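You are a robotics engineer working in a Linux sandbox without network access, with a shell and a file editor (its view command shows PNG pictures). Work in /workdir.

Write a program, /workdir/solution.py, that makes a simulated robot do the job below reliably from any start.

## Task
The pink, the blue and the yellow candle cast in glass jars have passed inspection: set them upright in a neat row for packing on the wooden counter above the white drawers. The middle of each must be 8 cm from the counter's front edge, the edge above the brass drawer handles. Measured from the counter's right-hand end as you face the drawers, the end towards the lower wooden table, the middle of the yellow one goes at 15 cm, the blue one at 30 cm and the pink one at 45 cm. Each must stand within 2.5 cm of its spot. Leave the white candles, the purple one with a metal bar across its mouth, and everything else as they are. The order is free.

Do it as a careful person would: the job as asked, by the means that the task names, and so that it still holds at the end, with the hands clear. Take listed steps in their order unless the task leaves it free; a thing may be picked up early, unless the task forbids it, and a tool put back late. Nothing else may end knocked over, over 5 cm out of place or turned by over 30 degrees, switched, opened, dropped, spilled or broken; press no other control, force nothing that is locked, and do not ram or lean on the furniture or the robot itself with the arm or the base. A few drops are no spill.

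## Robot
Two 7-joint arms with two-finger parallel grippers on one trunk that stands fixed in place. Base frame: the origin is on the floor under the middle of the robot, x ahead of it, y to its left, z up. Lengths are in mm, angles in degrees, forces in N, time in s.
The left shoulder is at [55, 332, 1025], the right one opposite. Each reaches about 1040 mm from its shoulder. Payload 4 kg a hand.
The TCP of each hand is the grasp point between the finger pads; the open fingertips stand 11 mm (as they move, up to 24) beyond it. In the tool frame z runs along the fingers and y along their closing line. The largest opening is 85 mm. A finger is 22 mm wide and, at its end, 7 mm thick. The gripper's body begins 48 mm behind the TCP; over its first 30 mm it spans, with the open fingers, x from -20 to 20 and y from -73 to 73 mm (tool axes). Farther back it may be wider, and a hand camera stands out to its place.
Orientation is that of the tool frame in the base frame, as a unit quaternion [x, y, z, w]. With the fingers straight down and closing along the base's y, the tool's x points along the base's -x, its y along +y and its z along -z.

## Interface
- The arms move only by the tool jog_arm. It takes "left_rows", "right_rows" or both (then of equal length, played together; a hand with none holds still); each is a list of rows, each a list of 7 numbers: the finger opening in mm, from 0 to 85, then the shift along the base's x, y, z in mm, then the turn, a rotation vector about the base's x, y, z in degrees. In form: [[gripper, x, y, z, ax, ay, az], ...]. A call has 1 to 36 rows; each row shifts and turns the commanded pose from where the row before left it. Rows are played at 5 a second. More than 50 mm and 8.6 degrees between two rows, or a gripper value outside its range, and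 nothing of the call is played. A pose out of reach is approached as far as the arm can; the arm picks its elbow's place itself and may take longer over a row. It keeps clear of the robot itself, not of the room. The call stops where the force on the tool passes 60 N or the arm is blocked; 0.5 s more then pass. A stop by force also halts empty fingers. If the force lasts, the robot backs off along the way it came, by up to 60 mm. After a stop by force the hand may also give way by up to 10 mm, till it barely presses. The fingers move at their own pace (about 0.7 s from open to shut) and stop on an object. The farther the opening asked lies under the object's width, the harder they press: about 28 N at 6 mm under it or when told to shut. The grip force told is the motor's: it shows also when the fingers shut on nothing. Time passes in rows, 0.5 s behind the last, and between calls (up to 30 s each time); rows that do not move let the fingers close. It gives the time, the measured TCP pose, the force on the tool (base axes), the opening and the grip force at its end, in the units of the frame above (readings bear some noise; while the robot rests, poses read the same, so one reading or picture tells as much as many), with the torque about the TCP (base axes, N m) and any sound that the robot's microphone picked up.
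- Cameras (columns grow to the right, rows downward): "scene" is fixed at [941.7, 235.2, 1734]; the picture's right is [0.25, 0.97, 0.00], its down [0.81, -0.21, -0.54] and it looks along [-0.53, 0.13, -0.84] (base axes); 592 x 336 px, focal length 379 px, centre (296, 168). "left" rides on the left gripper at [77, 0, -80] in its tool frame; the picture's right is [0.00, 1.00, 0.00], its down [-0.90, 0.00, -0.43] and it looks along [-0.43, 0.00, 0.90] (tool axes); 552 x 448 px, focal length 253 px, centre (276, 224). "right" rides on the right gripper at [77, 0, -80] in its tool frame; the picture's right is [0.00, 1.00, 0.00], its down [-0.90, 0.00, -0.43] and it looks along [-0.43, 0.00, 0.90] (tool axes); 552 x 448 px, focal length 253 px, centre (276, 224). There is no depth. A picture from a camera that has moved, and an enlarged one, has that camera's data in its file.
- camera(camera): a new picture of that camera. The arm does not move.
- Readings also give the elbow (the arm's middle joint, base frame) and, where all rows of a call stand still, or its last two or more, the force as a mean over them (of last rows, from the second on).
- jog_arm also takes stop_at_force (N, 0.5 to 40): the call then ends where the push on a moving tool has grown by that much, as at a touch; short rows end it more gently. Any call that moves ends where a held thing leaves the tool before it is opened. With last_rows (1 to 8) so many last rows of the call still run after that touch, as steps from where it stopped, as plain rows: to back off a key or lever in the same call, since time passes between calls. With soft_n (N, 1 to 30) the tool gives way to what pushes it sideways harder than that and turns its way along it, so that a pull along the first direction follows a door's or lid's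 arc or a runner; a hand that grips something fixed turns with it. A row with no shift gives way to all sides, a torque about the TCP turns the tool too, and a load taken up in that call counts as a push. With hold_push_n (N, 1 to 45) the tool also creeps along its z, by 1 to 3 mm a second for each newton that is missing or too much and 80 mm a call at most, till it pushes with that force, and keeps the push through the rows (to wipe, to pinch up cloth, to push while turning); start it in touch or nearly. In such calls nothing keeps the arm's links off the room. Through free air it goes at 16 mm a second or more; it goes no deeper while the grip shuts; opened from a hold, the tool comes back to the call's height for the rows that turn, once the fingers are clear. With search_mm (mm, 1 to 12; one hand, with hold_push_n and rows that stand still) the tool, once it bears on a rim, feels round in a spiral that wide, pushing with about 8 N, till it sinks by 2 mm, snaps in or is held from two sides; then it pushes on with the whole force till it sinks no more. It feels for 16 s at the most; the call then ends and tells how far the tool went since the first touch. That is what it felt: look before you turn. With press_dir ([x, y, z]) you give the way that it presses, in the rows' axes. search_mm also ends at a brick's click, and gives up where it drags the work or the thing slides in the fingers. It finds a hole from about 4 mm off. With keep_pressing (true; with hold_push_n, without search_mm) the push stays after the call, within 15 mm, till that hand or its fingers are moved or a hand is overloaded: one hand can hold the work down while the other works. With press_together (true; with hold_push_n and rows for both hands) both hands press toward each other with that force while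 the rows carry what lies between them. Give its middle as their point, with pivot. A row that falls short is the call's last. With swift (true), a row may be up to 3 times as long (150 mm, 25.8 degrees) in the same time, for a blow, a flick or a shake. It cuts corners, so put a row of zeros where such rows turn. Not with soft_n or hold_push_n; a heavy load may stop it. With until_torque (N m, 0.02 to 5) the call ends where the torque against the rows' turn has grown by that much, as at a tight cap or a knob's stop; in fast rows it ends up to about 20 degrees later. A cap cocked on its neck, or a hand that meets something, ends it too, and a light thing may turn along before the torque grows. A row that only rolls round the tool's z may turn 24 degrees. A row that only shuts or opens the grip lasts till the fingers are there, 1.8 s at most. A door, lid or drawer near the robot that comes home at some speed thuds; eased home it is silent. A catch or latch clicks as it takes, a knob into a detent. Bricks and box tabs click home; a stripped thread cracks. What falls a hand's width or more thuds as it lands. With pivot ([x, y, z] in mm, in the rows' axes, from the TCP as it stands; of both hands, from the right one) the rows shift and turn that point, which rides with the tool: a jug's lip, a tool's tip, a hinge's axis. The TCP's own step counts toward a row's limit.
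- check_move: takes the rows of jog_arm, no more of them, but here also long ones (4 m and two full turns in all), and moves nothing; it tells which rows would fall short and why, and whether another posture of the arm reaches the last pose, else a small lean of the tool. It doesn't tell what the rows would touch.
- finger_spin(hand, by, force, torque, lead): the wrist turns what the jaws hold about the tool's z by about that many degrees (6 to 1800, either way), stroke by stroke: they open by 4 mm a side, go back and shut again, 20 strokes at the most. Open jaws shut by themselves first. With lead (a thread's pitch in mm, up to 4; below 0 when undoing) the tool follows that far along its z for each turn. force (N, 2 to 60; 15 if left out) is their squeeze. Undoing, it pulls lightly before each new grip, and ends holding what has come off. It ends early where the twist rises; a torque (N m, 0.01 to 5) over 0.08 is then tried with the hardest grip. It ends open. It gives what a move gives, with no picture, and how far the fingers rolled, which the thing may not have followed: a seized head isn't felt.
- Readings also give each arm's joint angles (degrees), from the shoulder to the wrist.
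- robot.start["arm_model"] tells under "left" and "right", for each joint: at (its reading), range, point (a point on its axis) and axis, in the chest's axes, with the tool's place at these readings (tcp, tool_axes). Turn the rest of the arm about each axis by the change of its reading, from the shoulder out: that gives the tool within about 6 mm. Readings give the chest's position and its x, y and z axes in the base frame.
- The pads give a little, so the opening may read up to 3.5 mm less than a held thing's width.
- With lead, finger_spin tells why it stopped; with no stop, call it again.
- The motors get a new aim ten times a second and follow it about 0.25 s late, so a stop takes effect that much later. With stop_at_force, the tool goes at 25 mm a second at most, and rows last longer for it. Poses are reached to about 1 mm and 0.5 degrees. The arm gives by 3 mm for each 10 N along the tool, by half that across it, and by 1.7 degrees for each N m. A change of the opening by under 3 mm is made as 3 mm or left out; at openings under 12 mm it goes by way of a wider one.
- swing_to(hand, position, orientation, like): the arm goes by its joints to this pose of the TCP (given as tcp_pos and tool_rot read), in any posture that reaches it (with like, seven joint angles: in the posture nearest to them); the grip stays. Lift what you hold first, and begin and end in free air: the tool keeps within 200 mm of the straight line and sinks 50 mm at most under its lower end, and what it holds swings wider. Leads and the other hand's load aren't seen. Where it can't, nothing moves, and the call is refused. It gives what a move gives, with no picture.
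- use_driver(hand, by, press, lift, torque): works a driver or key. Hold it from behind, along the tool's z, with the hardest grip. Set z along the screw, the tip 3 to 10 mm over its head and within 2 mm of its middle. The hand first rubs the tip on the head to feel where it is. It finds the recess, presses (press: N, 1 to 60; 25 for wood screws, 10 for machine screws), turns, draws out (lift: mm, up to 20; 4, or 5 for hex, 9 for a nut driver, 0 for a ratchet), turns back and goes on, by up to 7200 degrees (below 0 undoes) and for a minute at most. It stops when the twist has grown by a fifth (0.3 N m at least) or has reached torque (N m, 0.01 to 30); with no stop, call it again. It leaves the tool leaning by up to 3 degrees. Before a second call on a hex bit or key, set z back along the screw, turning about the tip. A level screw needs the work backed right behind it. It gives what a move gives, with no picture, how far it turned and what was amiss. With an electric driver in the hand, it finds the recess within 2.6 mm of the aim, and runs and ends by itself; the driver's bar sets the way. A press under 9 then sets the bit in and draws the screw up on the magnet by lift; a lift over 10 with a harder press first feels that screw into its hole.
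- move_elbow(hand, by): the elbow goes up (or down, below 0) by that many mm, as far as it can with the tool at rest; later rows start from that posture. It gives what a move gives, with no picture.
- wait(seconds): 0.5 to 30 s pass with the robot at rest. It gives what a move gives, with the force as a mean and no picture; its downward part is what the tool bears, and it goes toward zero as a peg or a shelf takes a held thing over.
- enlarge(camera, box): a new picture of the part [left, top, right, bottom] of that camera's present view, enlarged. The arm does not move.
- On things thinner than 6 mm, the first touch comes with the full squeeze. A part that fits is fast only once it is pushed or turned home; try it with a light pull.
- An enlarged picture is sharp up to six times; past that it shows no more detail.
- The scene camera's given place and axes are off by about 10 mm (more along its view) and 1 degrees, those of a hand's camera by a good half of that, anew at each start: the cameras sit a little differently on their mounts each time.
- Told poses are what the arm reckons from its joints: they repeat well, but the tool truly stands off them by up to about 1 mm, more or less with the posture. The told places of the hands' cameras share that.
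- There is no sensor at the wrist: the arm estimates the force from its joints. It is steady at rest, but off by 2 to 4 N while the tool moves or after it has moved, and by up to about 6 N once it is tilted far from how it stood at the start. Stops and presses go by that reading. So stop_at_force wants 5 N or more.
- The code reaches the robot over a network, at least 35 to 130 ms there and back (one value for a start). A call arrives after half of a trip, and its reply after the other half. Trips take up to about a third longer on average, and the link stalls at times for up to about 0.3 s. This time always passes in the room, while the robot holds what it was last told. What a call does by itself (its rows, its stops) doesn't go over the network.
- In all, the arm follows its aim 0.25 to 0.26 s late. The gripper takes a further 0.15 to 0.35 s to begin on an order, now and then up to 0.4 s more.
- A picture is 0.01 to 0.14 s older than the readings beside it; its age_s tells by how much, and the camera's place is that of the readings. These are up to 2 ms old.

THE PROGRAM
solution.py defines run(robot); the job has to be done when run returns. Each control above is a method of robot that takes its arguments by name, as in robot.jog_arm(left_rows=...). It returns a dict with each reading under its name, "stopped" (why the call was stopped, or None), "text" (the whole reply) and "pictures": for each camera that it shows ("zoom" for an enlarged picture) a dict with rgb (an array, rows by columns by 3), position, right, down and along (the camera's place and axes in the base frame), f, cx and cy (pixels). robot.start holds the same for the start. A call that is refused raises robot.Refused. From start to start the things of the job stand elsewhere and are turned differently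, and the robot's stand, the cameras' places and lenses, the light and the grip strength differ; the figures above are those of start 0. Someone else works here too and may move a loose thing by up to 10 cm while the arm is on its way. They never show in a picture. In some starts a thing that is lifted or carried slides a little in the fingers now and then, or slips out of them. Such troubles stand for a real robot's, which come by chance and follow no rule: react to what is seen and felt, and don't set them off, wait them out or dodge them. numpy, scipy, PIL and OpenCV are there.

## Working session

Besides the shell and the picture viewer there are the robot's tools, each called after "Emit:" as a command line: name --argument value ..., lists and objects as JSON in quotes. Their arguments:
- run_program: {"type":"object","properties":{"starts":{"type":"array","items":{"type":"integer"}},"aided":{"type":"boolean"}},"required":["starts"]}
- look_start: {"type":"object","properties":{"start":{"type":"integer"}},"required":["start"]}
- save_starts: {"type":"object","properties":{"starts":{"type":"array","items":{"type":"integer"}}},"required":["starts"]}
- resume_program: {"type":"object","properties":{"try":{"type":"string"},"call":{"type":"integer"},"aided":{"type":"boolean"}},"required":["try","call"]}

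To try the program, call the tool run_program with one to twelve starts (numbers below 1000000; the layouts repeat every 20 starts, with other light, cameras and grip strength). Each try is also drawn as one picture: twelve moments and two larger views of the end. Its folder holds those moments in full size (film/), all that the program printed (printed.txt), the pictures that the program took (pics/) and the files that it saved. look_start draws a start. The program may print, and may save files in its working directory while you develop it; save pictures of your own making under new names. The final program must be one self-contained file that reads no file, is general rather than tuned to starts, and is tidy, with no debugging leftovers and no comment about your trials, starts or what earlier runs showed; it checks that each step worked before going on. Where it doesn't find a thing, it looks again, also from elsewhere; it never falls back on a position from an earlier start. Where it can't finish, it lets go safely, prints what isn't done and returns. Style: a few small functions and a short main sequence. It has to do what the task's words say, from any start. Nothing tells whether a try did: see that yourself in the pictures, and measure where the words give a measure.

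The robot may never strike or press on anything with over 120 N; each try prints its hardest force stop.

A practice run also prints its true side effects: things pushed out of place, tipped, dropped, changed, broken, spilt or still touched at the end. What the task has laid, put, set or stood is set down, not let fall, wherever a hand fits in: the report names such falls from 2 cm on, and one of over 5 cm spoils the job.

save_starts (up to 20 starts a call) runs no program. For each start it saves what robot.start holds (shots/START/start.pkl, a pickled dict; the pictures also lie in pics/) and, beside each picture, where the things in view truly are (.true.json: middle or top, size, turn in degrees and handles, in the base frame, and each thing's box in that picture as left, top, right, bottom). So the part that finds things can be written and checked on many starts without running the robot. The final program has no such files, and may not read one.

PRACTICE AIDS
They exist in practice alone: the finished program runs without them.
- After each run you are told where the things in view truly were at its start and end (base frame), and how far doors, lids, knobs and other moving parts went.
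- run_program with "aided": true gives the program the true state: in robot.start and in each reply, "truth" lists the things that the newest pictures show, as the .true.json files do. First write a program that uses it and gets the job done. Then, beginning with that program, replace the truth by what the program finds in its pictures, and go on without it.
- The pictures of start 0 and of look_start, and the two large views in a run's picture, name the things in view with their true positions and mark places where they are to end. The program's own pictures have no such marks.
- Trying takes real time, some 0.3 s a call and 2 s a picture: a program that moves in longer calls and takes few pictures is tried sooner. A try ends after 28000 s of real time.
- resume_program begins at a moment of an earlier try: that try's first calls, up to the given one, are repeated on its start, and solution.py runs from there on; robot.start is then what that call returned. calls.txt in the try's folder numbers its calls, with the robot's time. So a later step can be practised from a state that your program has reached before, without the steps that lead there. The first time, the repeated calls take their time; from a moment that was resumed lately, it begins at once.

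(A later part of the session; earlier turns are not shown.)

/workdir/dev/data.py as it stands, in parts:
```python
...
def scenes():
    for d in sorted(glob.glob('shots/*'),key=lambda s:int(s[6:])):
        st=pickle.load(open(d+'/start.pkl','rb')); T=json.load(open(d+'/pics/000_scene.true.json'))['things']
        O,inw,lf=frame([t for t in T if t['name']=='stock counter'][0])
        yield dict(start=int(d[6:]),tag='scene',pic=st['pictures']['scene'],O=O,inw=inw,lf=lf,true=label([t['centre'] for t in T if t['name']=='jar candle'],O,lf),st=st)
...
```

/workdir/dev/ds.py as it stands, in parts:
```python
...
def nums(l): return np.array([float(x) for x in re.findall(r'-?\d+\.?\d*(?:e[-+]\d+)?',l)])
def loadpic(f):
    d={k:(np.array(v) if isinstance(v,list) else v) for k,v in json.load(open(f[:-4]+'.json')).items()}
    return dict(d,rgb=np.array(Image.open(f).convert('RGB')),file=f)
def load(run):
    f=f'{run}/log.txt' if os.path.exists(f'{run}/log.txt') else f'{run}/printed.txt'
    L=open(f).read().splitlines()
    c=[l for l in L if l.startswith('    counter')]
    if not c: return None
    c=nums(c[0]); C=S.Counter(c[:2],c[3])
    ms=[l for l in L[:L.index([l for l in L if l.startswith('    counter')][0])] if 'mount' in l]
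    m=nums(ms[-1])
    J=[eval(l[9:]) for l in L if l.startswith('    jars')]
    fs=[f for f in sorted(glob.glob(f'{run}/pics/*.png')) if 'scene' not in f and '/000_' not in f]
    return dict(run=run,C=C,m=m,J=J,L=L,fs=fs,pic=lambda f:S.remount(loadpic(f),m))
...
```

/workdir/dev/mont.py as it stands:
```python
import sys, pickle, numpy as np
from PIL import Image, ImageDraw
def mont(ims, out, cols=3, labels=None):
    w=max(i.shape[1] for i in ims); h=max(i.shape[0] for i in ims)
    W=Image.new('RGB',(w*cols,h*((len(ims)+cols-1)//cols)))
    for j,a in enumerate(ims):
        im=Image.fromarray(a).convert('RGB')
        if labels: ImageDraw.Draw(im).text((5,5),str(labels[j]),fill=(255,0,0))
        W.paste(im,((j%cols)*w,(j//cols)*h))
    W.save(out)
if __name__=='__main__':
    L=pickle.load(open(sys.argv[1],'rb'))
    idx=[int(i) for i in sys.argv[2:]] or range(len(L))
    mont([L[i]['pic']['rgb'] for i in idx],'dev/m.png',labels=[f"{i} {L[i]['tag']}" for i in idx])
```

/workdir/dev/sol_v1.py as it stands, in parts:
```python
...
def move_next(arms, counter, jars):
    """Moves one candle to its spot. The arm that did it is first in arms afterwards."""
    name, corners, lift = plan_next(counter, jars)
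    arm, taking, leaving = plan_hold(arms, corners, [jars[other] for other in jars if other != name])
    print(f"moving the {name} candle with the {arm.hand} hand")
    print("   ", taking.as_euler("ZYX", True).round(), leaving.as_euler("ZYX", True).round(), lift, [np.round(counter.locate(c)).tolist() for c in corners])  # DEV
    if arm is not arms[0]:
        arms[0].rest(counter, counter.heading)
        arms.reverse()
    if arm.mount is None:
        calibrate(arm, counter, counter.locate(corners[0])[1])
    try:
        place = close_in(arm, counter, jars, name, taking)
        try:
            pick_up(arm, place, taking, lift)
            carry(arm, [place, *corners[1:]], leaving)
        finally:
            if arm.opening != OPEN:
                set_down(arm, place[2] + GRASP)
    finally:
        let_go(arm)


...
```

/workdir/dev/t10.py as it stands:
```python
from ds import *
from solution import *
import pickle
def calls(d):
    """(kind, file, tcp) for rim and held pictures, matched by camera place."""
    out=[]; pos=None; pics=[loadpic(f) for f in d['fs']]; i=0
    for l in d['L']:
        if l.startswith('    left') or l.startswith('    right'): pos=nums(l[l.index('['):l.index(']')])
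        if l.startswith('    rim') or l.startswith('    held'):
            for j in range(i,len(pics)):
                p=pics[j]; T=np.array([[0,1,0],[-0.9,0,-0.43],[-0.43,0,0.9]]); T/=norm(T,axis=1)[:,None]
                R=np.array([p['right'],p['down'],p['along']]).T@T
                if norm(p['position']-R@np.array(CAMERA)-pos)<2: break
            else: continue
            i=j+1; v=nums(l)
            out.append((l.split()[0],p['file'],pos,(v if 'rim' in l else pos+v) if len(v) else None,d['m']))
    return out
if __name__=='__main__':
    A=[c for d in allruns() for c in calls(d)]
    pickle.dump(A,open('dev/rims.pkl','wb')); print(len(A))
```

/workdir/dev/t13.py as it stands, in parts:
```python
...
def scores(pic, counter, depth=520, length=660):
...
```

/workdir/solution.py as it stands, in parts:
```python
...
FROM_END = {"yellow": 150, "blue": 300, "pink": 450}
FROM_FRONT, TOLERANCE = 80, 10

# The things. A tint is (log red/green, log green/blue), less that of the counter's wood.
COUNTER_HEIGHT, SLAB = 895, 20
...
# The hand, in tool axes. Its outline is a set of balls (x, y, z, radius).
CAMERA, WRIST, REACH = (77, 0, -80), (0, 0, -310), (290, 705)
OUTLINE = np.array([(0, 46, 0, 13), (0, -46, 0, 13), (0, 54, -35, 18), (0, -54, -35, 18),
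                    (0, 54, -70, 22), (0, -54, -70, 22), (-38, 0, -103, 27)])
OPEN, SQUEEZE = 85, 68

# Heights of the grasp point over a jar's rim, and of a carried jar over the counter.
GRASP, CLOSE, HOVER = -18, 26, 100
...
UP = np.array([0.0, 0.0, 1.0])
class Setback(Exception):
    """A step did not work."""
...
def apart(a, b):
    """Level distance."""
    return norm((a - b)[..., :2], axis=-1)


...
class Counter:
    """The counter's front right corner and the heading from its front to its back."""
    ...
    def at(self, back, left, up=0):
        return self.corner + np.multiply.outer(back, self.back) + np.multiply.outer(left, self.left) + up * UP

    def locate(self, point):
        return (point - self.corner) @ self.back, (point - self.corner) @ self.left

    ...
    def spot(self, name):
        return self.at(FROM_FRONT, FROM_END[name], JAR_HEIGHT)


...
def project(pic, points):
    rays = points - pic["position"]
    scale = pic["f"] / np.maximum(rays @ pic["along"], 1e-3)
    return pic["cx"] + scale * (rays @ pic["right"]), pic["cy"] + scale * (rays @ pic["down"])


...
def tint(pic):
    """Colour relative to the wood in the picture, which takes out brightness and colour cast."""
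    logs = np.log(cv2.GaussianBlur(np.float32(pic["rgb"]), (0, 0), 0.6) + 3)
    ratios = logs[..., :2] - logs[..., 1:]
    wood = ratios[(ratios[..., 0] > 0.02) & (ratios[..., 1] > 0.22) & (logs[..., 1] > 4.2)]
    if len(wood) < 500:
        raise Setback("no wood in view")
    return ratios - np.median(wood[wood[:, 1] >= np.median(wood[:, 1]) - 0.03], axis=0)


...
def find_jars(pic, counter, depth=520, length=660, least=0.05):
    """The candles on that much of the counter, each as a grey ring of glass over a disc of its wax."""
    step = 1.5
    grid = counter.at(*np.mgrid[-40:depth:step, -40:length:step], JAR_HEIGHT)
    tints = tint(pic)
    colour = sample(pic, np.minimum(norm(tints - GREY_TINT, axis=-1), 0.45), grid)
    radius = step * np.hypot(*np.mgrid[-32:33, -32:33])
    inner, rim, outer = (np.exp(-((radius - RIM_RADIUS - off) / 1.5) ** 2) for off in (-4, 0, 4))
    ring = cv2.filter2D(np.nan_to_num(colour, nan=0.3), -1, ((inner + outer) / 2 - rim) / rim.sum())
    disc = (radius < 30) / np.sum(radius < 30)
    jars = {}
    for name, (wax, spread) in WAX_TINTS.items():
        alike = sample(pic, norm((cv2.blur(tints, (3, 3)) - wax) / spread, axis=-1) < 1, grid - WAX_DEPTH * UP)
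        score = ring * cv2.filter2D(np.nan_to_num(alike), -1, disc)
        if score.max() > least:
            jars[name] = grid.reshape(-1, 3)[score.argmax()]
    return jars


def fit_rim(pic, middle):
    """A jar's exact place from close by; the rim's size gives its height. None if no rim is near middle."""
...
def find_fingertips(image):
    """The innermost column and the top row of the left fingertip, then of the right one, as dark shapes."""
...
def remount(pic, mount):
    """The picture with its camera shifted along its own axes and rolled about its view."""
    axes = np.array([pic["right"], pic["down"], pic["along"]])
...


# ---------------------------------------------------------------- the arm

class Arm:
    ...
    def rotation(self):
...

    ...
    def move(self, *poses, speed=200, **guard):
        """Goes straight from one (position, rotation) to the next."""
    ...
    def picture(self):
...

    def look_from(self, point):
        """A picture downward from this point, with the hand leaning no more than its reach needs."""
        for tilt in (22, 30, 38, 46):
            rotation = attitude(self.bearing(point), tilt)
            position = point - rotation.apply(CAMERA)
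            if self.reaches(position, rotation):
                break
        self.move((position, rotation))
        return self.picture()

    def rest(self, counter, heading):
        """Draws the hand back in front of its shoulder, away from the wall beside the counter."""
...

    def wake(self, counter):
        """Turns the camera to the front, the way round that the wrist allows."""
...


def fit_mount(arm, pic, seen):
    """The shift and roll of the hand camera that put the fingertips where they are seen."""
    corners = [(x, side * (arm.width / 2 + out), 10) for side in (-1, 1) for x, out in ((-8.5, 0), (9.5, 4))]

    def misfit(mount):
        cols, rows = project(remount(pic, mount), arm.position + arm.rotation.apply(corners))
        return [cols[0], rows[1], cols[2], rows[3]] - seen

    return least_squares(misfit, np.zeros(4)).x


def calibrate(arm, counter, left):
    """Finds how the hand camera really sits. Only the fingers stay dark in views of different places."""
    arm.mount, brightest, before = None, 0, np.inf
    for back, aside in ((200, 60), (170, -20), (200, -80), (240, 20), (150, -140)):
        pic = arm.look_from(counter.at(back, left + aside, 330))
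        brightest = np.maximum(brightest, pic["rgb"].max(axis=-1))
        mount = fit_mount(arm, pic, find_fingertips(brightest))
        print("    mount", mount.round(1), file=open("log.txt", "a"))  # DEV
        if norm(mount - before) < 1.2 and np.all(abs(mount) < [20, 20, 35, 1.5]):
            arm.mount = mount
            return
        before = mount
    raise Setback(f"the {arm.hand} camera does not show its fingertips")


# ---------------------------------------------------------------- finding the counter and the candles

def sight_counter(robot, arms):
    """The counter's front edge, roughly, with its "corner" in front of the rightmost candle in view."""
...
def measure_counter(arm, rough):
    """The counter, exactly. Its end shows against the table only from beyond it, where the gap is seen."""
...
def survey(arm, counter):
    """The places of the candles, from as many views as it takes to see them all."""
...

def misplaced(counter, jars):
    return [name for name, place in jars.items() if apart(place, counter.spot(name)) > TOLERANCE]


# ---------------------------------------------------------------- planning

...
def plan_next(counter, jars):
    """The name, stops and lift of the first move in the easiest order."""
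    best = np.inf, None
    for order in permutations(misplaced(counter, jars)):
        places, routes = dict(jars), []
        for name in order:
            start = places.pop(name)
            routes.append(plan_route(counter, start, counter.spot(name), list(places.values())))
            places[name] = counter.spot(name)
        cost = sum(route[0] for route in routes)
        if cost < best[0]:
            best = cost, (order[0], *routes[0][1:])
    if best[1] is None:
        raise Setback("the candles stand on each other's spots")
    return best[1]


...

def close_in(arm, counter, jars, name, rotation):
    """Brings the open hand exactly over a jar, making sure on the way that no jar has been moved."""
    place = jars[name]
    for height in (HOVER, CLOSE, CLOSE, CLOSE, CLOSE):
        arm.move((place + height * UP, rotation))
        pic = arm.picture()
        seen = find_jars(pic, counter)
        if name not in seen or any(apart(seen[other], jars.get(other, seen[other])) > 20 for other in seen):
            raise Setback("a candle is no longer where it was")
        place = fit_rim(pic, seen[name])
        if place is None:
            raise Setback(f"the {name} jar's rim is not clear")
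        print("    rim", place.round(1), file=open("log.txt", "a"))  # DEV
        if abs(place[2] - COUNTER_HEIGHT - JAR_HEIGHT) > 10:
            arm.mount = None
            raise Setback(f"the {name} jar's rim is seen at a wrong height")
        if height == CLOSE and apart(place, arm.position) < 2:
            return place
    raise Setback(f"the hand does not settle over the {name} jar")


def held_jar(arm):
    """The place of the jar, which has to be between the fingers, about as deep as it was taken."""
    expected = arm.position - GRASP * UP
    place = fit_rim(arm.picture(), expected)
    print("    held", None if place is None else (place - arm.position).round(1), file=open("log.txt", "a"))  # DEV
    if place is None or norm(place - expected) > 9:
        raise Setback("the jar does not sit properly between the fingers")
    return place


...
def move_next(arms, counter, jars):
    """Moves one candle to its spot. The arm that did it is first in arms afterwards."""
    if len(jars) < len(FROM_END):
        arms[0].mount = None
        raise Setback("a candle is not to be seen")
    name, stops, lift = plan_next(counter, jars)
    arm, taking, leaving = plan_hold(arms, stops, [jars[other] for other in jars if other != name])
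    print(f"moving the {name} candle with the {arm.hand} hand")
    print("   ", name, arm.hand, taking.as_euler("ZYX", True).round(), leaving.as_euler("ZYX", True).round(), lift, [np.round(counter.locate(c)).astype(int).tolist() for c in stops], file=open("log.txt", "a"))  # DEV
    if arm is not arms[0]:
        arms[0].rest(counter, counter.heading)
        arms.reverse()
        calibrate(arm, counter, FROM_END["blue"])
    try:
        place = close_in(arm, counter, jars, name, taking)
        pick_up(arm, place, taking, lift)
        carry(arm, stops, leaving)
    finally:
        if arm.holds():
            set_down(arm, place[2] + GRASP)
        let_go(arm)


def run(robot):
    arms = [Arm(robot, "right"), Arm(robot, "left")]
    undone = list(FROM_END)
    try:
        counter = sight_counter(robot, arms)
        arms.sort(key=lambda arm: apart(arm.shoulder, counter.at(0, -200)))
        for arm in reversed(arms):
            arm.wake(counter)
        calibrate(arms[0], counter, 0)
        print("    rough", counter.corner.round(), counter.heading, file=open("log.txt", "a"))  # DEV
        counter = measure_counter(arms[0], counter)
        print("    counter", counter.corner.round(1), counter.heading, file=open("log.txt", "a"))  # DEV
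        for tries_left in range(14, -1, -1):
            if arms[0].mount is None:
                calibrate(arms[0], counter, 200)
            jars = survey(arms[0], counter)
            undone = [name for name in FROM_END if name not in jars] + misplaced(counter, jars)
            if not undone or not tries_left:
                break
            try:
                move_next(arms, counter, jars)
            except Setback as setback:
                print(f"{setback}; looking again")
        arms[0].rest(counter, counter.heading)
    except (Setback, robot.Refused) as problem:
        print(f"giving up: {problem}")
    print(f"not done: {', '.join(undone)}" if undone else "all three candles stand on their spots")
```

```bash
cd /workdir && cp dev/sol_v2.py solution.py && python3 - <<'E'
s=open('solution.py').read()
def swap(a,b,new):
    global s
    s=s.replace(s[s.index(a):s.index(b)],new)
def rep(a,b):
    global s
    assert s.count(a)==1,(a,s.count(a))
    s=s.replace(a,b)
rep('''    """Colour relative to the wood in the picture, which takes out brightness and colour cast."""''','''    """Colour relative to the wood in the picture, which takes out brightness and colour cast. NaN without wood."""''')
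rep('''        raise Setback("no wood in view")''','''        return ratios * np.nan''')
rep('''    jars = {}
    for view in''','''    if arm.mount is None:
        calibrate(arm, counter)
    jars = {}
    for view in''')
rep("def calibrate(arm, counter, left):","def calibrate(arm, counter, left=200):")
swap('def misplaced','# ---------------------------------------------------------------- planning','''def undone(counter, jars):
    return [name for name in FROM_END if name not in jars or apart(jars[name], counter.spot(name)) > TOLERANCE]


''')
rep("permutations(misplaced(counter, jars))","permutations(undone(counter, jars))")
swap('def close_in','def held_jar','''def close_in(arm, counter, jars, name, rotation):
    """Brings the open hand exactly over a jar, making sure on the way that no jar has been moved."""
    place = jars[name]
    for height in (HOVER, CLOSE, CLOSE, CLOSE, CLOSE):
        arm.move((place + height * UP, rotation))
        pic = arm.picture()
        place, seen = fit_rim(pic, place), find_jars(pic, counter, least=0.09)
        if place is None or any(apart(seen[other], jars[other]) > 20 for other in seen):
            raise Setback("a candle is no longer where it was")
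        print("    rim", place.round(1), file=open("log.txt", "a"))  # DEV
        if abs(place[2] - jars[name][2]) > 10:
            arm.mount = None
            raise Setback(f"the {name} jar's rim is seen at a wrong height")
        if height == CLOSE and apart(place, arm.position) < 2:
            return place
    raise Setback(f"the hand does not settle over the {name} jar")


''')
rep('''        calibrate(arm, counter, FROM_END["blue"])''','''        calibrate(arm, counter)''')
s=s[:s.index('def run(robot)')]+'''def prepare(robot):
    """The arms, with the one nearer to the counter's right-hand end first, and the counter."""
    arms = [Arm(robot, "right"), Arm(robot, "left")]
    rough = sight_counter(robot, arms)
    arms.sort(key=lambda arm: apart(arm.shoulder, rough.at(0, -200)))
    for arm in reversed(arms):
        arm.wake(rough)
    calibrate(arms[0], rough, left=0)
    print("    rough", rough.corner.round(), rough.heading, file=open("log.txt", "a"))  # DEV
    return arms, measure_counter(arms[0], rough)


def run(robot):
    to_do = list(FROM_END)
    try:
        arms, counter = prepare(robot)
        print("    counter", counter.corner.round(1), counter.heading, file=open("log.txt", "a"))  # DEV
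        for moves_left in range(MOST_MOVES, -1, -1):
            jars = survey(arms[0], counter)
            to_do = undone(counter, jars)
            if not to_do or not moves_left:
                break
            try:
                move_next(arms, counter, jars)
            except Setback as setback:
                print(f"{setback}; looking again")
        arms[0].rest(counter, counter.heading)
    except (Setback, robot.Refused) as problem:
        print(f"giving up: {problem}")
    print(f"not done: {', '.join(to_do)}" if to_do else "all three candles stand on their spots")
'''
rep("FROM_FRONT, TOLERANCE = 80, 10\n","FROM_FRONT, TOLERANCE = 80, 10\nMOST_MOVES = 15\n")
open('solution.py','w').write(s)
E
cat > dev/t15.py <<'E'
from t13 import *
import pickle, types
def close(run):
    d=load(run); out=[]
    if not d: return out
    import t10
    C=d['C']; calls=t10.calls(d); k=0; J=None; js=[]
    for l in d['L']:
        if l.startswith('    jars'): J=eval(l[9:])
        if l.startswith('    rim'): js.append(J)
    rims=[c for c in calls if c[0]=='rim']
    if len(rims)!=len(js): return out
    for c,J in zip(rims,js):
        for k,grid,sc in scores(d['pic'](c[1]),C):
            if k not in J: continue
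            far=apart(grid,C.at(*J[k],88))>20
            out.append((k,c[1],sc[far].max() if sc[far].max()>=sc.max() else 0))
    return out
def sight(a):
    e,cam=a; pic=e['st']['pictures'][cam]
    class Stop(Exception): pass
    rob=types.SimpleNamespace(camera=lambda camera:{'pictures':{camera:pic}})
    try: c=sight_counter(rob,[])
    except Setback: return cam,None
    T=Counter(e['O'],np.degrees(np.arctan2(e['inw'][1],e['inw'][0])))
    return cam,[*T.locate(c.corner),c.heading-T.heading]
if __name__=='__main__':
    runs=[r for r in sorted(glob.glob('runs/0*')) if 9<=int(r[5:8])<=11]
    O=sum(Pool().map(close,runs),[]); print(len(O),*sorted(O,key=lambda o:-o[2])[:5],sep='\n')
    E=[e for e in data.scenes() if 100<=e['start']<120]
    R=Pool().map(sight,[(e,c) for e in E for c in ('scene','left','right')])
    for c in ('scene','left','right'):
        v=np.array([r[1] for r in R if r[0]==c and r[1]]); print(c,len(v),v.min(0) if len(v) else '',v.max(0) if len(v) else '')
E
python3 dev/t15.py
```

```text
408
('yellow', 'runs/011_start16/pics/085_right.png', np.float32(0.04510205))
('blue', 'runs/010_start0/pics/043_left.png', np.float32(0.017981779))
('blue', 'runs/010_start36/pics/025_right.png', np.float32(0.016572101))
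('yellow', 'runs/011_start18/pics/047_right.png', np.float32(0.015606747))
('blue', 'runs/010_start36/pics/023_right.png', np.float32(0.015532414))
scene 20 [-19.11  31.5   -1.42] [ 31.21 376.95   1.03]
left 14 [-25.    42.58  -2.57] [ -2.13 384.31   1.19]
right 18 [-36.33  39.65  -3.53] [  2.5  190.59   1.56]
```

Emit:
run_program --starts '[200,201,202,203,204,205,206,207,208,209,210,211]'

```text
start 200: the program ran to its end; ended at 122 s after 99 calls; force stops 0; side effects: none; picture: runs/014_start200/film.png
truly, at the start (base frame, mm): jar candle middle [670.0, 529.0, 939.0], turned -135.0 degrees; stock counter top [537.0, 495.0, 895.0], turned -135.0 degrees; jar candle middle [557.0, 614.0, 939.0], turned -135.0 degrees; jar candle middle [775.0, 368.0, 939.0], turned 98.0 degrees
truly, at the end (base frame, mm): jar candle middle [615.0, 347.0, 939.0], turned -152.0 degrees; stock counter top [537.0, 495.0, 895.0], turned -135.0 degrees; jar candle middle [510.0, 452.0, 939.0], turned -150.0 degrees; jar candle middle [404.0, 557.0, 939.0], turned 128.0 degrees
truly, parts that move: top stock drawers stock drawer slides from 0 (shut) to 475 (open) mm: 0 at the start, 0 to 0 on the way, 0 at the end; second stock drawers stock drawer slides from 0 (shut) to 475 (open) mm: 0 at the start, 0 to 0 on the way, 0 at the end; table drawer slides from 0 (shut) to 320 (open) mm: 0 at the start, 0 to 0 on the way, 0 at the end
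moving the pink candle with the left hand
moving the yellow candle with the left hand
moving the blue candle with the left hand
all three candles stand on their spots

start 201: the program ran to its end; ended at 135 s after 105 calls; force stops 0; side effects: none; picture: runs/014_start201/film.png
truly, at the start (base frame, mm): jar candle middle [810.0, -48.0, 939.0], turned 180.0 degrees; stock counter top [730.0, 70.0, 895.0], turned 180.0 degrees; jar candle middle [790.0, 92.0, 939.0], turned 180.0 degrees; jar candle middle [817.0, -194.0, 939.0], turned -104.0 degrees
truly, at the end (base frame, mm): jar candle middle [678.0, -92.0, 939.0], turned -179.0 degrees; stock counter top [730.0, 70.0, 895.0], turned 180.0 degrees; jar candle middle [678.0, 58.0, 939.0], turned -174.0 degrees; jar candle middle [678.0, 208.0, 939.0], turned -74.0 degrees
truly, parts that move: top stock drawers stock drawer slides from 0 (shut) to 475 (open) mm: 0 at the start, 0 to 0 on the way, 0 at the end; second stock drawers stock drawer slides from 0 (shut) to 475 (open) mm: 0 at the start, 0 to 0 on the way, 0 at the end
moving the yellow candle with the right hand
moving the blue candle with the right hand
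moving the pink candle with the right hand
a candle is no longer where it was; looking again
moving the pink candle with the right hand
all three candles stand on their spots

start 202: the program ran to its end; ended at 110 s after 103 calls; force stops 0; side effects: none; picture: runs/014_start202/film.png
truly, at the start (base frame, mm): jar candle middle [452.0, -593.0, 939.0], turned 135.0 degrees; stock counter top [424.0, -467.0, 895.0], turned 135.0 degrees; jar candle middle [537.0, -480.0, 939.0], turned 135.0 degrees; jar candle middle [319.0, -691.0, 939.0], turned -44.0 degrees; candle tin lid middle [523.0, -735.0, 943.0], turned 135.0 degrees; candle tin middle [523.0, -735.0, 920.0], turned 135.0 degrees; empty candle jar middle [650.0, -664.0, 939.0], turned 135.0 degrees; top stock drawers stock drawer middle [493.0, -535.0, 779.0], slid to 0.0 (shut 0.0, open 475.0); pillar candle middle [728.0, -431.0, 954.0], turned 135.0 degrees; empty candle jar middle [721.0, -593.0, 939.0], turned 135.0 degrees; empty candle jar middle [791.0, -523.0, 939.0], turned 135.0 degrees; fragrance bottle cap middle [566.0, -863.0, 988.0], turned -135.0 degrees; pillar candle middle [735.0, -735.0, 954.0], turned 135.0 degrees; fragrance bottle middle [566.0, -863.0, 944.0], turned -135.0 degrees; fragrance bottle cap middle [516.0, -898.0, 988.0], turned -135.0 degrees; jar candle middle [805.0, -664.0, 939.0], turned 135.0 degrees
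truly, at the end (base frame, mm): jar candle middle [273.0, -538.0, 939.0], turned 125.0 degrees; stock counter top [424.0, -467.0, 895.0], turned 135.0 degrees; jar candle middle [380.0, -432.0, 939.0], turned 134.0 degrees; jar candle middle [486.0, -326.0, 939.0], turned -23.0 degrees
truly, parts that move: top stock drawers stock drawer slides from 0 (shut) to 475 (open) mm: 0 at the start, 0 to 0 on the way, 0 at the end; second stock drawers stock drawer slides from 0 (shut) to 475 (open) mm: 0 at the start, 0 to 0 on the way, 0 at the end
moving the pink candle with the right hand
a candle is no longer where it was; looking again
moving the pink candle with the right hand
moving the yellow candle with the right hand
moving the blue candle with the right hand
all three candles stand on their spots

start 203: the program ran to its end; ended at 128 s after 107 calls; force stops 0; side effects: none; picture: runs/014_start203/film.png
truly, at the start (base frame, mm): jar candle middle [843.0, 0.0, 939.0], turned 180.0 degrees; stock counter top [730.0, 70.0, 895.0], turned 180.0 degrees; jar candle middle [823.0, 140.0, 939.0], turned 180.0 degrees; jar candle middle [810.0, -149.0, 939.0], turned 114.0 degrees
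truly, at the end (base frame, mm): jar candle middle [679.0, -90.0, 939.0], turned 178.0 degrees; stock counter top [730.0, 70.0, 895.0], turned 180.0 degrees; jar candle middle [679.0, 60.0, 939.0], turned -180.0 degrees; jar candle middle [677.0, 211.0, 939.0], turned 116.0 degrees
truly, parts that move: top stock drawers stock drawer slides from 0 (shut) to 475 (open) mm: 0 at the start, 0 to 0 on the way, 0 at the end; second stock drawers stock drawer slides from 0 (shut) to 475 (open) mm: 0 at the start, 0 to 0 on the way, 0 at the end
moving the pink candle with the right hand
a candle is no longer where it was; looking again
moving the pink candle with the right hand
moving the yellow candle with the right hand
moving the blue candle with the right hand
all three candles stand on their spots

start 204: the program ran to its end; ended at 142 s after 124 calls; force stops 0; side effects: none; picture: runs/014_start204/film.png
truly, at the start (base frame, mm): jar candle middle [862.0, -50.0, 939.0], turned -180.0 degrees; stock counter top [730.0, 20.0, 895.0], turned -180.0 degrees; jar candle middle [842.0, 90.0, 939.0], turned -180.0 degrees; jar candle middle [694.0, -244.0, 939.0], turned -16.0 degrees
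truly, at the end (base frame, mm): jar candle middle [676.0, -138.0, 939.0], turned 178.0 degrees; stock counter top [730.0, 20.0, 895.0], turned -180.0 degrees; jar candle middle [677.0, 12.0, 939.0], turned -177.0 degrees; jar candle middle [682.0, 164.0, 939.0], turned 14.0 degrees
truly, parts that move: top stock drawers stock drawer slides from 0 (shut) to 475 (open) mm: 0 at the start, 0 to 0 on the way, 0 at the end; table drawer slides from 0 (shut) to 320 (open) mm: 0 at the start, 0 to 0 on the way, 0 at the end; second stock drawers stock drawer slides from 0 (shut) to 475 (open) mm: 0 at the start, 0 to 0 on the way, 0 at the end
moving the pink candle with the right hand
moving the yellow candle with the right hand
moving the blue candle with the right hand
the jar does not sit properly between the fingers; looking again
moving the blue candle with the right hand
all three candles stand on their spots

start 205: the program ran to its end; ended at 106 s after 89 calls; force stops 0; side effects: none; picture: runs/014_start205/film.png
truly, at the start (base frame, mm): jar candle middle [760.0, -101.0, 939.0], turned 180.0 degrees; stock counter top [680.0, 20.0, 895.0], turned 180.0 degrees; jar candle middle [740.0, 39.0, 939.0], turned 180.0 degrees; jar candle middle [638.0, -235.0, 939.0], turned -90.0 degrees
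truly, at the end (base frame, mm): jar candle middle [628.0, -142.0, 939.0], turned 180.0 degrees; stock counter top [680.0, 20.0, 895.0], turned 180.0 degrees; jar candle middle [628.0, 9.0, 939.0], turned -178.0 degrees; jar candle middle [628.0, 160.0, 939.0], turned -59.0 degrees
truly, parts that move: top stock drawers stock drawer slides from 0 (shut) to 475 (open) mm: 0 at the start, 0 to 0 on the way, 0 at the end; table drawer slides from 0 (shut) to 320 (open) mm: 0 at the start, 0 to 0 on the way, 0 at the end; second stock drawers stock drawer slides from 0 (shut) to 475 (open) mm: 0 at the start, 0 to 0 on the way, 0 at the end
moving the pink candle with the right hand
moving the yellow candle with the right hand
moving the blue candle with the right hand
all three candles stand on their spots

start 206: the program ran to its end; ended at 120 s after 97 calls; force stops 0; side effects: none; picture: runs/014_start206/film.png
truly, at the start (base frame, mm): jar candle middle [838.0, 0.0, 939.0], turned 180.0 degrees; stock counter top [730.0, 70.0, 895.0], turned 180.0 degrees; jar candle middle [818.0, 140.0, 939.0], turned 180.0 degrees; jar candle middle [717.0, -193.0, 939.0], turned 85.0 degrees
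truly, at the end (base frame, mm): jar candle middle [679.0, -89.0, 939.0], turned 178.0 degrees; stock counter top [730.0, 70.0, 895.0], turned 180.0 degrees; jar candle middle [679.0, 60.0, 939.0], turned -180.0 degrees; jar candle middle [679.0, 210.0, 939.0], turned 114.0 degrees
truly, parts that move: top stock drawers stock drawer slides from 0 (shut) to 475 (open) mm: 0 at the start, 0 to 0 on the way, 0 at the end; table drawer slides from 0 (shut) to 320 (open) mm: 0 at the start, 0 to 0 on the way, 0 at the end; second stock drawers stock drawer slides from 0 (shut) to 475 (open) mm: 0 at the start, 0 to 0 on the way, 0 at the end
moving the pink candle with the right hand
moving the yellow candle with the right hand
moving the blue candle with the right hand
all three candles stand on their spots

start 207: the program ran to its end; ended at 113 s after 97 calls; force stops 0; side effects: none; picture: runs/014_start207/film.png
truly, at the start (base frame, mm): jar candle middle [810.0, -77.0, 939.0], turned -180.0 degrees; stock counter top [730.0, 20.0, 895.0], turned -180.0 degrees; jar candle middle [790.0, 63.0, 939.0], turned -180.0 degrees; jar candle middle [777.0, -202.0, 939.0], turned -102.0 degrees
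truly, at the end (base frame, mm): jar candle middle [681.0, -141.0, 939.0], turned 178.0 degrees; stock counter top [730.0, 20.0, 895.0], turned -180.0 degrees; jar candle middle [681.0, 9.0, 939.0], turned -179.0 degrees; jar candle middle [679.0, 159.0, 939.0], turned -74.0 degrees
truly, parts that move: top stock drawers stock drawer slides from 0 (shut) to 475 (open) mm: 0 at the start, 0 to 0 on the way, 0 at the end; second stock drawers stock drawer slides from 0 (shut) to 475 (open) mm: 0 at the start, 0 to 0 on the way, 0 at the end
moving the pink candle with the right hand
moving the yellow candle with the right hand
moving the blue candle with the right hand
all three candles stand on their spots

start 208: the program ran to its end; ended at 138 s after 120 calls; force stops 0; side effects: none; picture: runs/014_start208/film.png
truly, at the start (base frame, mm): jar candle middle [665.0, 523.0, 939.0], turned -135.0 degrees; stock counter top [537.0, 495.0, 895.0], turned -135.0 degrees; jar candle middle [552.0, 608.0, 939.0], turned -135.0 degrees; jar candle middle [728.0, 418.0, 939.0], turned 87.0 degrees; pillar candle middle [502.0, 799.0, 954.0], turned -135.0 degrees; top stock drawers stock drawer middle [606.0, 564.0, 779.0], slid to 0.0 (shut 0.0, open 475.0); candle tin lid middle [806.0, 594.0, 943.0], turned -135.0 degrees
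truly, at the end (base frame, mm): jar candle middle [611.0, 349.0, 939.0], turned -151.0 degrees; stock counter top [537.0, 495.0, 895.0], turned -135.0 degrees; jar candle middle [505.0, 455.0, 939.0], turned -149.0 degrees; jar candle middle [401.0, 562.0, 939.0], turned 136.0 degrees
truly, parts that move: top stock drawers stock drawer slides from 0 (shut) to 475 (open) mm: 0 at the start, 0 to 0 on the way, 0 at the end; second stock drawers stock drawer slides from 0 (shut) to 475 (open) mm: 0 at the start, 0 to 0 on the way, 0 at the end
moving the pink candle with the left hand
the jar does not sit properly between the fingers; looking again
moving the yellow candle with the left hand
moving the pink candle with the left hand
moving the blue candle with the left hand
all three candles stand on their spots

start 209: the program ran to its end; ended at 108 s after 95 calls; force stops 0; side effects: none; picture: runs/014_start209/film.png
truly, at the start (base frame, mm): jar candle middle [730.0, -50.0, 939.0], turned 180.0 degrees; stock counter top [680.0, 20.0, 895.0], turned 180.0 degrees; jar candle middle [710.0, 90.0, 939.0], turned 180.0 degrees; jar candle middle [747.0, -192.0, 939.0], turned 163.0 degrees
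truly, at the end (base frame, mm): jar candle middle [631.0, -143.0, 939.0], turned 176.0 degrees; stock counter top [680.0, 20.0, 895.0], turned 180.0 degrees; jar candle middle [632.0, 7.0, 939.0], turned 178.0 degrees; jar candle middle [631.0, 157.0, 939.0], turned -168.0 degrees
truly, parts that move: top stock drawers stock drawer slides from 0 (shut) to 475 (open) mm: 0 at the start, 0 to 0 on the way, 0 at the end; second stock drawers stock drawer slides from 0 (shut) to 475 (open) mm: 0 at the start, 0 to 0 on the way, 0 at the end
moving the yellow candle with the right hand
moving the blue candle with the right hand
moving the pink candle with the right hand
all three candles stand on their spots

start 210: the program ran to its end; ended at 126 s after 107 calls; force stops 0; side effects: none; picture: runs/014_start210/film.png
truly, at the start (base frame, mm): jar candle middle [758.0, -50.0, 939.0], turned 180.0 degrees; stock counter top [630.0, 20.0, 895.0], turned 180.0 degrees; jar candle middle [738.0, 90.0, 939.0], turned 180.0 degrees; jar candle middle [735.0, -238.0, 939.0], turned 5.0 degrees
truly, at the end (base frame, mm): jar candle middle [582.0, -143.0, 939.0], turned 178.0 degrees; stock counter top [630.0, 20.0, 895.0], turned 180.0 degrees; jar candle middle [582.0, 8.0, 939.0], turned -179.0 degrees; jar candle middle [581.0, 155.0, 939.0], turned 40.0 degrees
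truly, parts that move: top stock drawers stock drawer slides from 0 (shut) to 475 (open) mm: 0 at the start, 0 to 0 on the way, 0 at the end; second stock drawers stock drawer slides from 0 (shut) to 475 (open) mm: 0 at the start, 0 to 0 on the way, 0 at the end
moving the pink candle with the right hand
moving the yellow candle with the right hand
moving the blue candle with the right hand
all three candles stand on their spots

start 211: the program ran to its end; ended at 108 s after 93 calls; force stops 0; side effects: none; picture: runs/014_start211/film.png
truly, at the start (base frame, mm): jar candle middle [760.0, -84.0, 939.0], turned 180.0 degrees; stock counter top [680.0, 20.0, 895.0], turned 180.0 degrees; jar candle middle [740.0, 56.0, 939.0], turned 180.0 degrees; jar candle middle [718.0, -248.0, 939.0], turned 90.0 degrees
truly, at the end (base frame, mm): jar candle middle [630.0, -141.0, 939.0], turned 179.0 degrees; stock counter top [680.0, 20.0, 895.0], turned 180.0 degrees; jar candle middle [630.0, 8.0, 939.0], turned -178.0 degrees; jar candle middle [629.0, 158.0, 939.0], turned 124.0 degrees
truly, parts that move: top stock drawers stock drawer slides from 0 (shut) to 475 (open) mm: 0 at the start, 0 to 0 on the way, 0 at the end; table drawer slides from 0 (shut) to 320 (open) mm: 0 at the start, 0 to 0 on the way, 0 at the end; second stock drawers stock drawer slides from 0 (shut) to 475 (open) mm: 0 at the start, 0 to 0 on the way, 0 at the end
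moving the pink candle with the right hand
moving the yellow candle with the right hand
moving the blue candle with the right hand
all three candles stand on their spots
```

```bash
cd /workdir && cat > dev/stats.py <<'E'
from ds import *
for r in sorted(glob.glob(sys.argv[1])):
    L=open(r+'/log.txt').read().splitlines()
    nm=sum('mount' in l for l in L); rims=np.array([nums(l)[2] for l in L if l.startswith('    rim')])
    i=[k for k,l in enumerate(L) if l.startswith('    rough')][0]; j=[k for k,l in enumerate(L) if l.startswith('    counter')][0]
    held=[nums(l) for l in L if l.startswith('    held')]
    odd=[h.tolist() if len(h) else None for h in held if not len(h) or np.linalg.norm(h-[0,0,18])>4]
    mv=[l for l in L if l.startswith('    left') or l.startswith('    right')]
    F=np.array([nums(re.findall(r'\[([^\]]*)\]',l)[1]) for l in mv])
    rel=[]; prev=85
    for l in mv:
        z=nums(l[l.index('['):l.index(']')])[2]; w=nums(l[l.index(']'):])[0]
        if prev<83 and w>83: rel.append(round(z))
        prev=w
    stops={l[l.index('stopped'):][28:70] for l in mv if 'stopped' in l and 'changed by as much' not in l}
    print(r[5:],'cal',nm,'views',j-i-1,'rimz',rims.min(),rims.max(),'F',np.abs(F).max(),'rel',rel,'odd',odd,stops or '')
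E
python3 dev/stats.py 'runs/014*'
```

```text
014_start200 cal 3 views 2 rimz 983.0 986.4 F 6.9 rel [965, 967, 967] odd [] 
014_start201 cal 2 views 4 rimz 982.2 985.6 F 4.7 rel [967, 966, 964] odd [] 
014_start202 cal 2 views 2 rimz 983.4 986.0 F 4.7 rel [967, 968, 966] odd [] 
014_start203 cal 2 views 3 rimz 983.4 985.6 F 5.0 rel [967, 966, 966] odd [] 
014_start204 cal 3 views 2 rimz 982.2 984.9 F 5.8 rel [974, 967, 982, 964] odd [[-1.5, 0.3, 13.5], [-1.4, 0.0, 13.9], [-1.4, -0.5, 9.4], [0.5, 2.0, 0.0]] 
014_start205 cal 3 views 2 rimz 983.0 986.0 F 6.0 rel [966, 966, 966] odd [] 
014_start206 cal 3 views 2 rimz 982.6 985.2 F 5.3 rel [962, 965, 966] odd [] 
014_start207 cal 4 views 2 rimz 984.1 986.4 F 5.1 rel [967, 967, 963] odd [] 
014_start208 cal 5 views 2 rimz 983.8 987.9 F 7.0 rel [976, 968, 967, 968] odd [[-1.8, -0.0, 7.1]] 
014_start209 cal 3 views 2 rimz 983.0 986.0 F 5.1 rel [966, 965, 966] odd [] 
014_start210 cal 5 views 2 rimz 983.0 985.6 F 5.2 rel [966, 966, 965] odd [] 
014_start211 cal 3 views 2 rimz 983.8 986.0 F 6.7 rel [966, 967, 966] odd [] 
```

```bash
cd /workdir && for r in runs/014_start208 runs/014_start210 runs/014_start207 runs/014_start200; do echo $r; grep mount $r/log.txt; done; cat > dev/t16.py <<'E'
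from ds import *
from mont import mont
ims=[]
for r in sys.argv[1:]:
    d=load('runs/'+r); b=0
    for f in d['fs'][:5]:
        p=loadpic(f); b=np.maximum(b,p['rgb'].max(-1)); print(r,S.find_fingertips(b),S.find_fingertips(p['rgb'].max(-1)))
        ims.append(np.vstack([p['rgb'][215:345,110:440],np.dstack([b[215:345,110:440]]*3)]))
mont(ims,'dev/m.png',5)
E
python3 dev/t16.py 014_start208 014_start210
```

```text
runs/014_start208
    mount [ -8.9   6.7 -22.8 -19.4]
    mount [  3.4 -10.5 -26.8  -0.6]
    mount [  2.1  -8.9 -21.1  -0.6]
    mount [ -1.2  -6.5 -10.4  -0.4]
    mount [ -2.   -6.7 -10.7  -0.6]
runs/014_start210
    mount [ 0.4 10.5 25.5 13.3]
    mount [-0.8 -4.9  4.2 -0.1]
    mount [-0.5 -4.3  5.3 -0.1]
    mount [-0.1 -5.4  4.   0. ]
    mount [-0.4 -5.   4.5 -0.1]
runs/014_start207
    mount [-7.2 10.8 19.  11.8]
    mount [-6.  -2.7 -9.4  0.3]
    mount [-3.4 -2.1 -3.9  0.2]
    mount [-3.3 -1.5 -3.9  0.2]
runs/014_start200
    mount [ -3.5  10.2 -18.5 -13.7]
    mount [ 7.5  0.3 -8.1  0.2]
    mount [ 7.6  0.8 -8.7  0.2]
014_start208 [197.12 225.   342.62 284.25] [197.12 225.   342.62 284.25]
014_start208 [193.12 282.5  342.38 284.25] [193.12 282.5  326.12 284.25]
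014_start208 [193.38 282.5  349.38 284.25] [191.88 253.   349.38 284.25]
014_start208 [193.38 282.75 361.12 284.25] [191.38 253.5  361.12 284.25]
014_start208 [193.38 282.75 361.12 284.25] [191.12 230.25 326.12 284.25]
014_start210 [179.62 288.5  405.38 225.  ] [179.62 288.5  405.38 225.  ]
014_start210 [179.88 288.5  369.38 288.75] [179.88 288.5  369.38 288.75]
014_start210 [179.88 288.5  369.38 288.75] [179.62 288.25 369.38 288.5 ]
014_start210 [179.88 288.5  369.38 288.75] [179.88 288.5  384.38 228.  ]
014_start210 [179.88 288.5  369.38 288.75] [179.62 288.25 349.62 288.75]
```

View /workdir/dev/m.png

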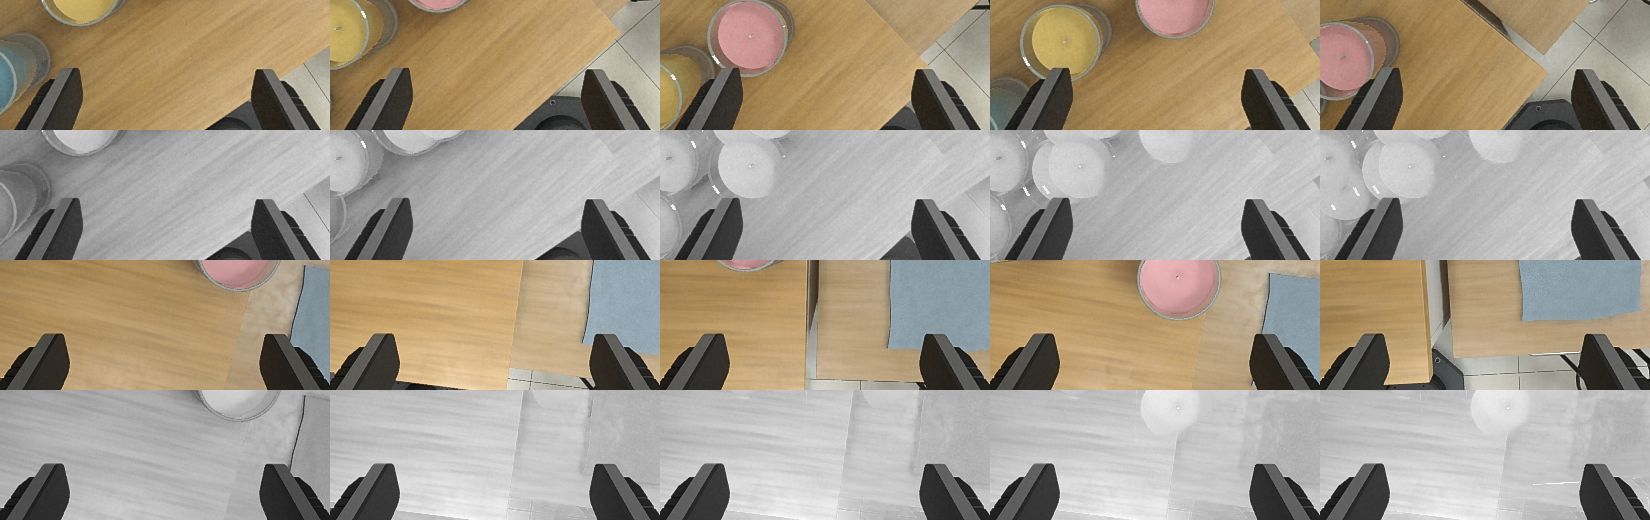

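```bash
cd /workdir && python3 - <<'E'
s=open('solution.py').read()
def swap(a,b,new):
    global s
    s=s.replace(s[s.index(a):s.index(b)],new)
swap('def fit_mount','# ---------------------------------------------------------------- finding the counter','''def fit_mount(arm, seen):
    """The shift and roll of the hand camera that put the open fingertips where they are seen."""
    at_rest, pic = Arm(arm.robot, arm.hand), arm.robot.start["pictures"][arm.hand]
    corners = at_rest.position + at_rest.rotation.apply(FINGERTIPS)

    def misfit(mount):
        cols, rows = project(remount(pic, mount), corners)
        return [cols[0], rows[1], cols[2], rows[3]] - seen

    return least_squares(misfit, np.zeros(4)).x


def calibrate(arm, counter, left=200):
    """Finds how the hand camera really sits. Only the fingers stay dark in views of different places."""
    arm.mount, brightest, seen = None, 0, []
    for back, aside in ((260, 60), (210, -10), (270, -70), (180, -130), (170, 50), (290, 0), (230, -160), (140, -50)):
        pic = arm.look_from(counter.at(back, left + aside, 330))
        brightest = np.maximum(brightest, pic["rgb"].max(axis=-1))
        seen.append(find_fingertips(brightest))
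        mount = fit_mount(arm, seen[-1])
        print("    mount", mount.round(1), file=open("log.txt", "a"))  # DEV
        if len(seen) >= 3 and np.ptp(seen[-3:], axis=0).max() < 1.2 and np.all(abs(mount) < [20, 20, 35, 2]):
            arm.mount = mount
            return
    raise Setback(f"the {arm.hand} camera does not show its fingertips")


''')
a='OPEN, SQUEEZE = 85, 68\n'
assert a in s
s=s.replace(a,'''FINGERTIPS = [(-8.5, -42.6, 10), (9.5, -46.6, 10), (-8.5, 42.6, 10), (9.5, 46.6, 10)]  # innermost and top corners
'''+a)
open('solution.py','w').write(s)
E
cat > dev/t17.py <<'E'
from ds import *
import data
from scipy.spatial.transform import Rotation as R
V=[]
for e in data.scenes():
    st=e['st']
    for h in ('left','right'):
        p=st['pictures'][h]; r=R.from_quat(st[h+'_tool_rot']).inv()
        V.append(np.r_[r.apply(p['position']-st[h+'_tcp_pos']),100*r.apply(p['along']),100*r.apply(p['right']),p['f'],st[h+'_gripper_width']])
V=np.array(V); print(V.mean(0),V.std(0),V.min(0),V.max(0),sep='\n')
E
python3 dev/t17.py
```

```text
[ 77.01  -0.   -79.97 -43.02  -0.01  90.27   0.01 100.     0.01 253.    85.17]
[0.7  0.54 0.69 0.09 0.12 0.04 0.11 0.   0.11 0.   0.09]
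[ 73.4   -1.11 -80.65 -43.25  -0.25  90.16  -0.26 100.    -0.3  253.    85.  ]
[ 80.14   1.35 -73.4  -42.77   0.35  90.39   0.3  100.     0.26 253.    85.3 ]
```

```bash
cd /workdir && cat >> dev/t17.py <<'E'
d=np.linalg.norm(V[:,:3]-[77,0,-80],axis=1); print(np.percentile(d,[10,50,90,99])); ss=[e['start'] for e in data.scenes()]
for i in np.argsort(-d)[:6]: print(ss[i//2],i%2,V[i,:3])
E
python3 dev/t17.py | tail -7; python3 - <<'E'
s=open('/workdir/solution.py').read()
def swap(a,b,new):
    global s
    s=s.replace(s[s.index(a):s.index(b)],new)
def rep(a,b):
    global s
    assert s.count(a)==1,(a,s.count(a))
    s=s.replace(a,b)
swap('def fit_mount','def calibrate','')
rep('''# ---------------------------------------------------------------- the arm
''','''def fit_mount(pic, seen):
    """The shift and roll of a hand camera that put the open fingertips where they are seen."""
    def misfit(mount):
        cols, rows = project(remount({**pic, **CAMERA}, mount), FINGERTIPS)
        return [cols[0], rows[1], cols[2], rows[3]] - seen

    return least_squares(misfit, np.zeros(4)).x


# ---------------------------------------------------------------- the arm
''')
rep("fit_mount(arm, seen[-1])","fit_mount(pic, seen[-1])")
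rep('''CAMERA, WRIST, REACH = (77, 0, -80), (0, 0, -310), (290, 705)
''','''CAMERA = {"position": (77, 0, -80), "right": (0, 1, 0), "down": (-0.903, 0, -0.43), "along": (-0.43, 0, 0.903)}
WRIST, REACH = (0, 0, -310), (290, 705)
''')
rep("rotation.apply(CAMERA)",'rotation.apply(CAMERA["position"])')
open('/workdir/solution.py','w').write(s)
E
sed -i 's/np.array(CAMERA)/np.array(CAMERA["position"])/' dev/t10.py
cat > dev/t18.py <<'E'
from ds import *
import data
E=[]
for L in data.runs():
    seen=S.find_fingertips(np.max([e['pic']['rgb'].max(-1) for e in L[1:5]],0)); m=S.fit_mount(L[1]['pic'],seen)
    for e in L[1:]:
        if e['tag']!='near': continue
        pic=S.remount(e['pic'],m); p=min(e['true'].values(),key=lambda q:np.linalg.norm((q-e['pos'])[:2]))+[0,0,44]
        if S.apart(p,e['pos'])>20: continue
        y=S.Rotation.from_quat(e['quat']).apply([0,1,0]); d=S.fit_rim(pic,p+np.random.randn(3)*3)-p
        E.append([d@y,d@np.cross(S.UP,y),d[2]])
E=np.array(E); print(len(E),E.mean(0),E.std(0),E.min(0),E.max(0))
E
python3 dev/t18.py
```

```text
[0.46 0.77 1.07 3.32]
8 0 [ 73.4    0.39 -73.4 ]
116 1 [ 78.4   -0.26 -77.  ]
106 1 [ 80.14  -0.52 -79.06]
6 1 [ 76.8    1.35 -79.8 ]
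18 1 [ 76.    -0.85 -80.1 ]
130 1 [ 75.84  -0.55 -80.15]/workdir/dev/t18.py:12: RuntimeWarning: Mean of empty slice.
  E=np.array(E); print(len(E),E.mean(0),E.std(0),E.min(0),E.max(0))
numpy/_core/_methods.py:144: RuntimeWarning: invalid value encountered in scalar divide
  ret = ret.dtype.type(ret / rcount)
numpy/_core/_methods.py:222: RuntimeWarning: Degrees of freedom <= 0 for slice
  ret = _var(a, axis=axis, dtype=dtype, out=out, ddof=ddof,
numpy/_core/_methods.py:180: RuntimeWarning: invalid value encountered in divide
  arrmean = um.true_divide(arrmean, div, out=arrmean,
numpy/_core/_methods.py:214: RuntimeWarning: invalid value encountered in scalar divide
  ret = ret.dtype.type(ret / rcount)
Traceback (most recent call last):
  File "/workdir/dev/t18.py", line 12, in <module>
    E=np.array(E); print(len(E),E.mean(0),E.std(0),E.min(0),E.max(0))
                                                   ~~~~~^^^
ValueError: zero-size array to reduction operation minimum which has no identity
```

```bash
cd /workdir && sed -i "s/if S.apart(p,e\['pos'\])>20: continue/if S.apart(p,np.array(e['jar']))>5: continue/" dev/t18.py && python3 dev/t18.py
```

```text
40 [-0.36 -0.08  0.39] [0.7  1.12 2.2 ] [-1.62 -1.88 -7.49] [1.07 2.18 3.71]
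```

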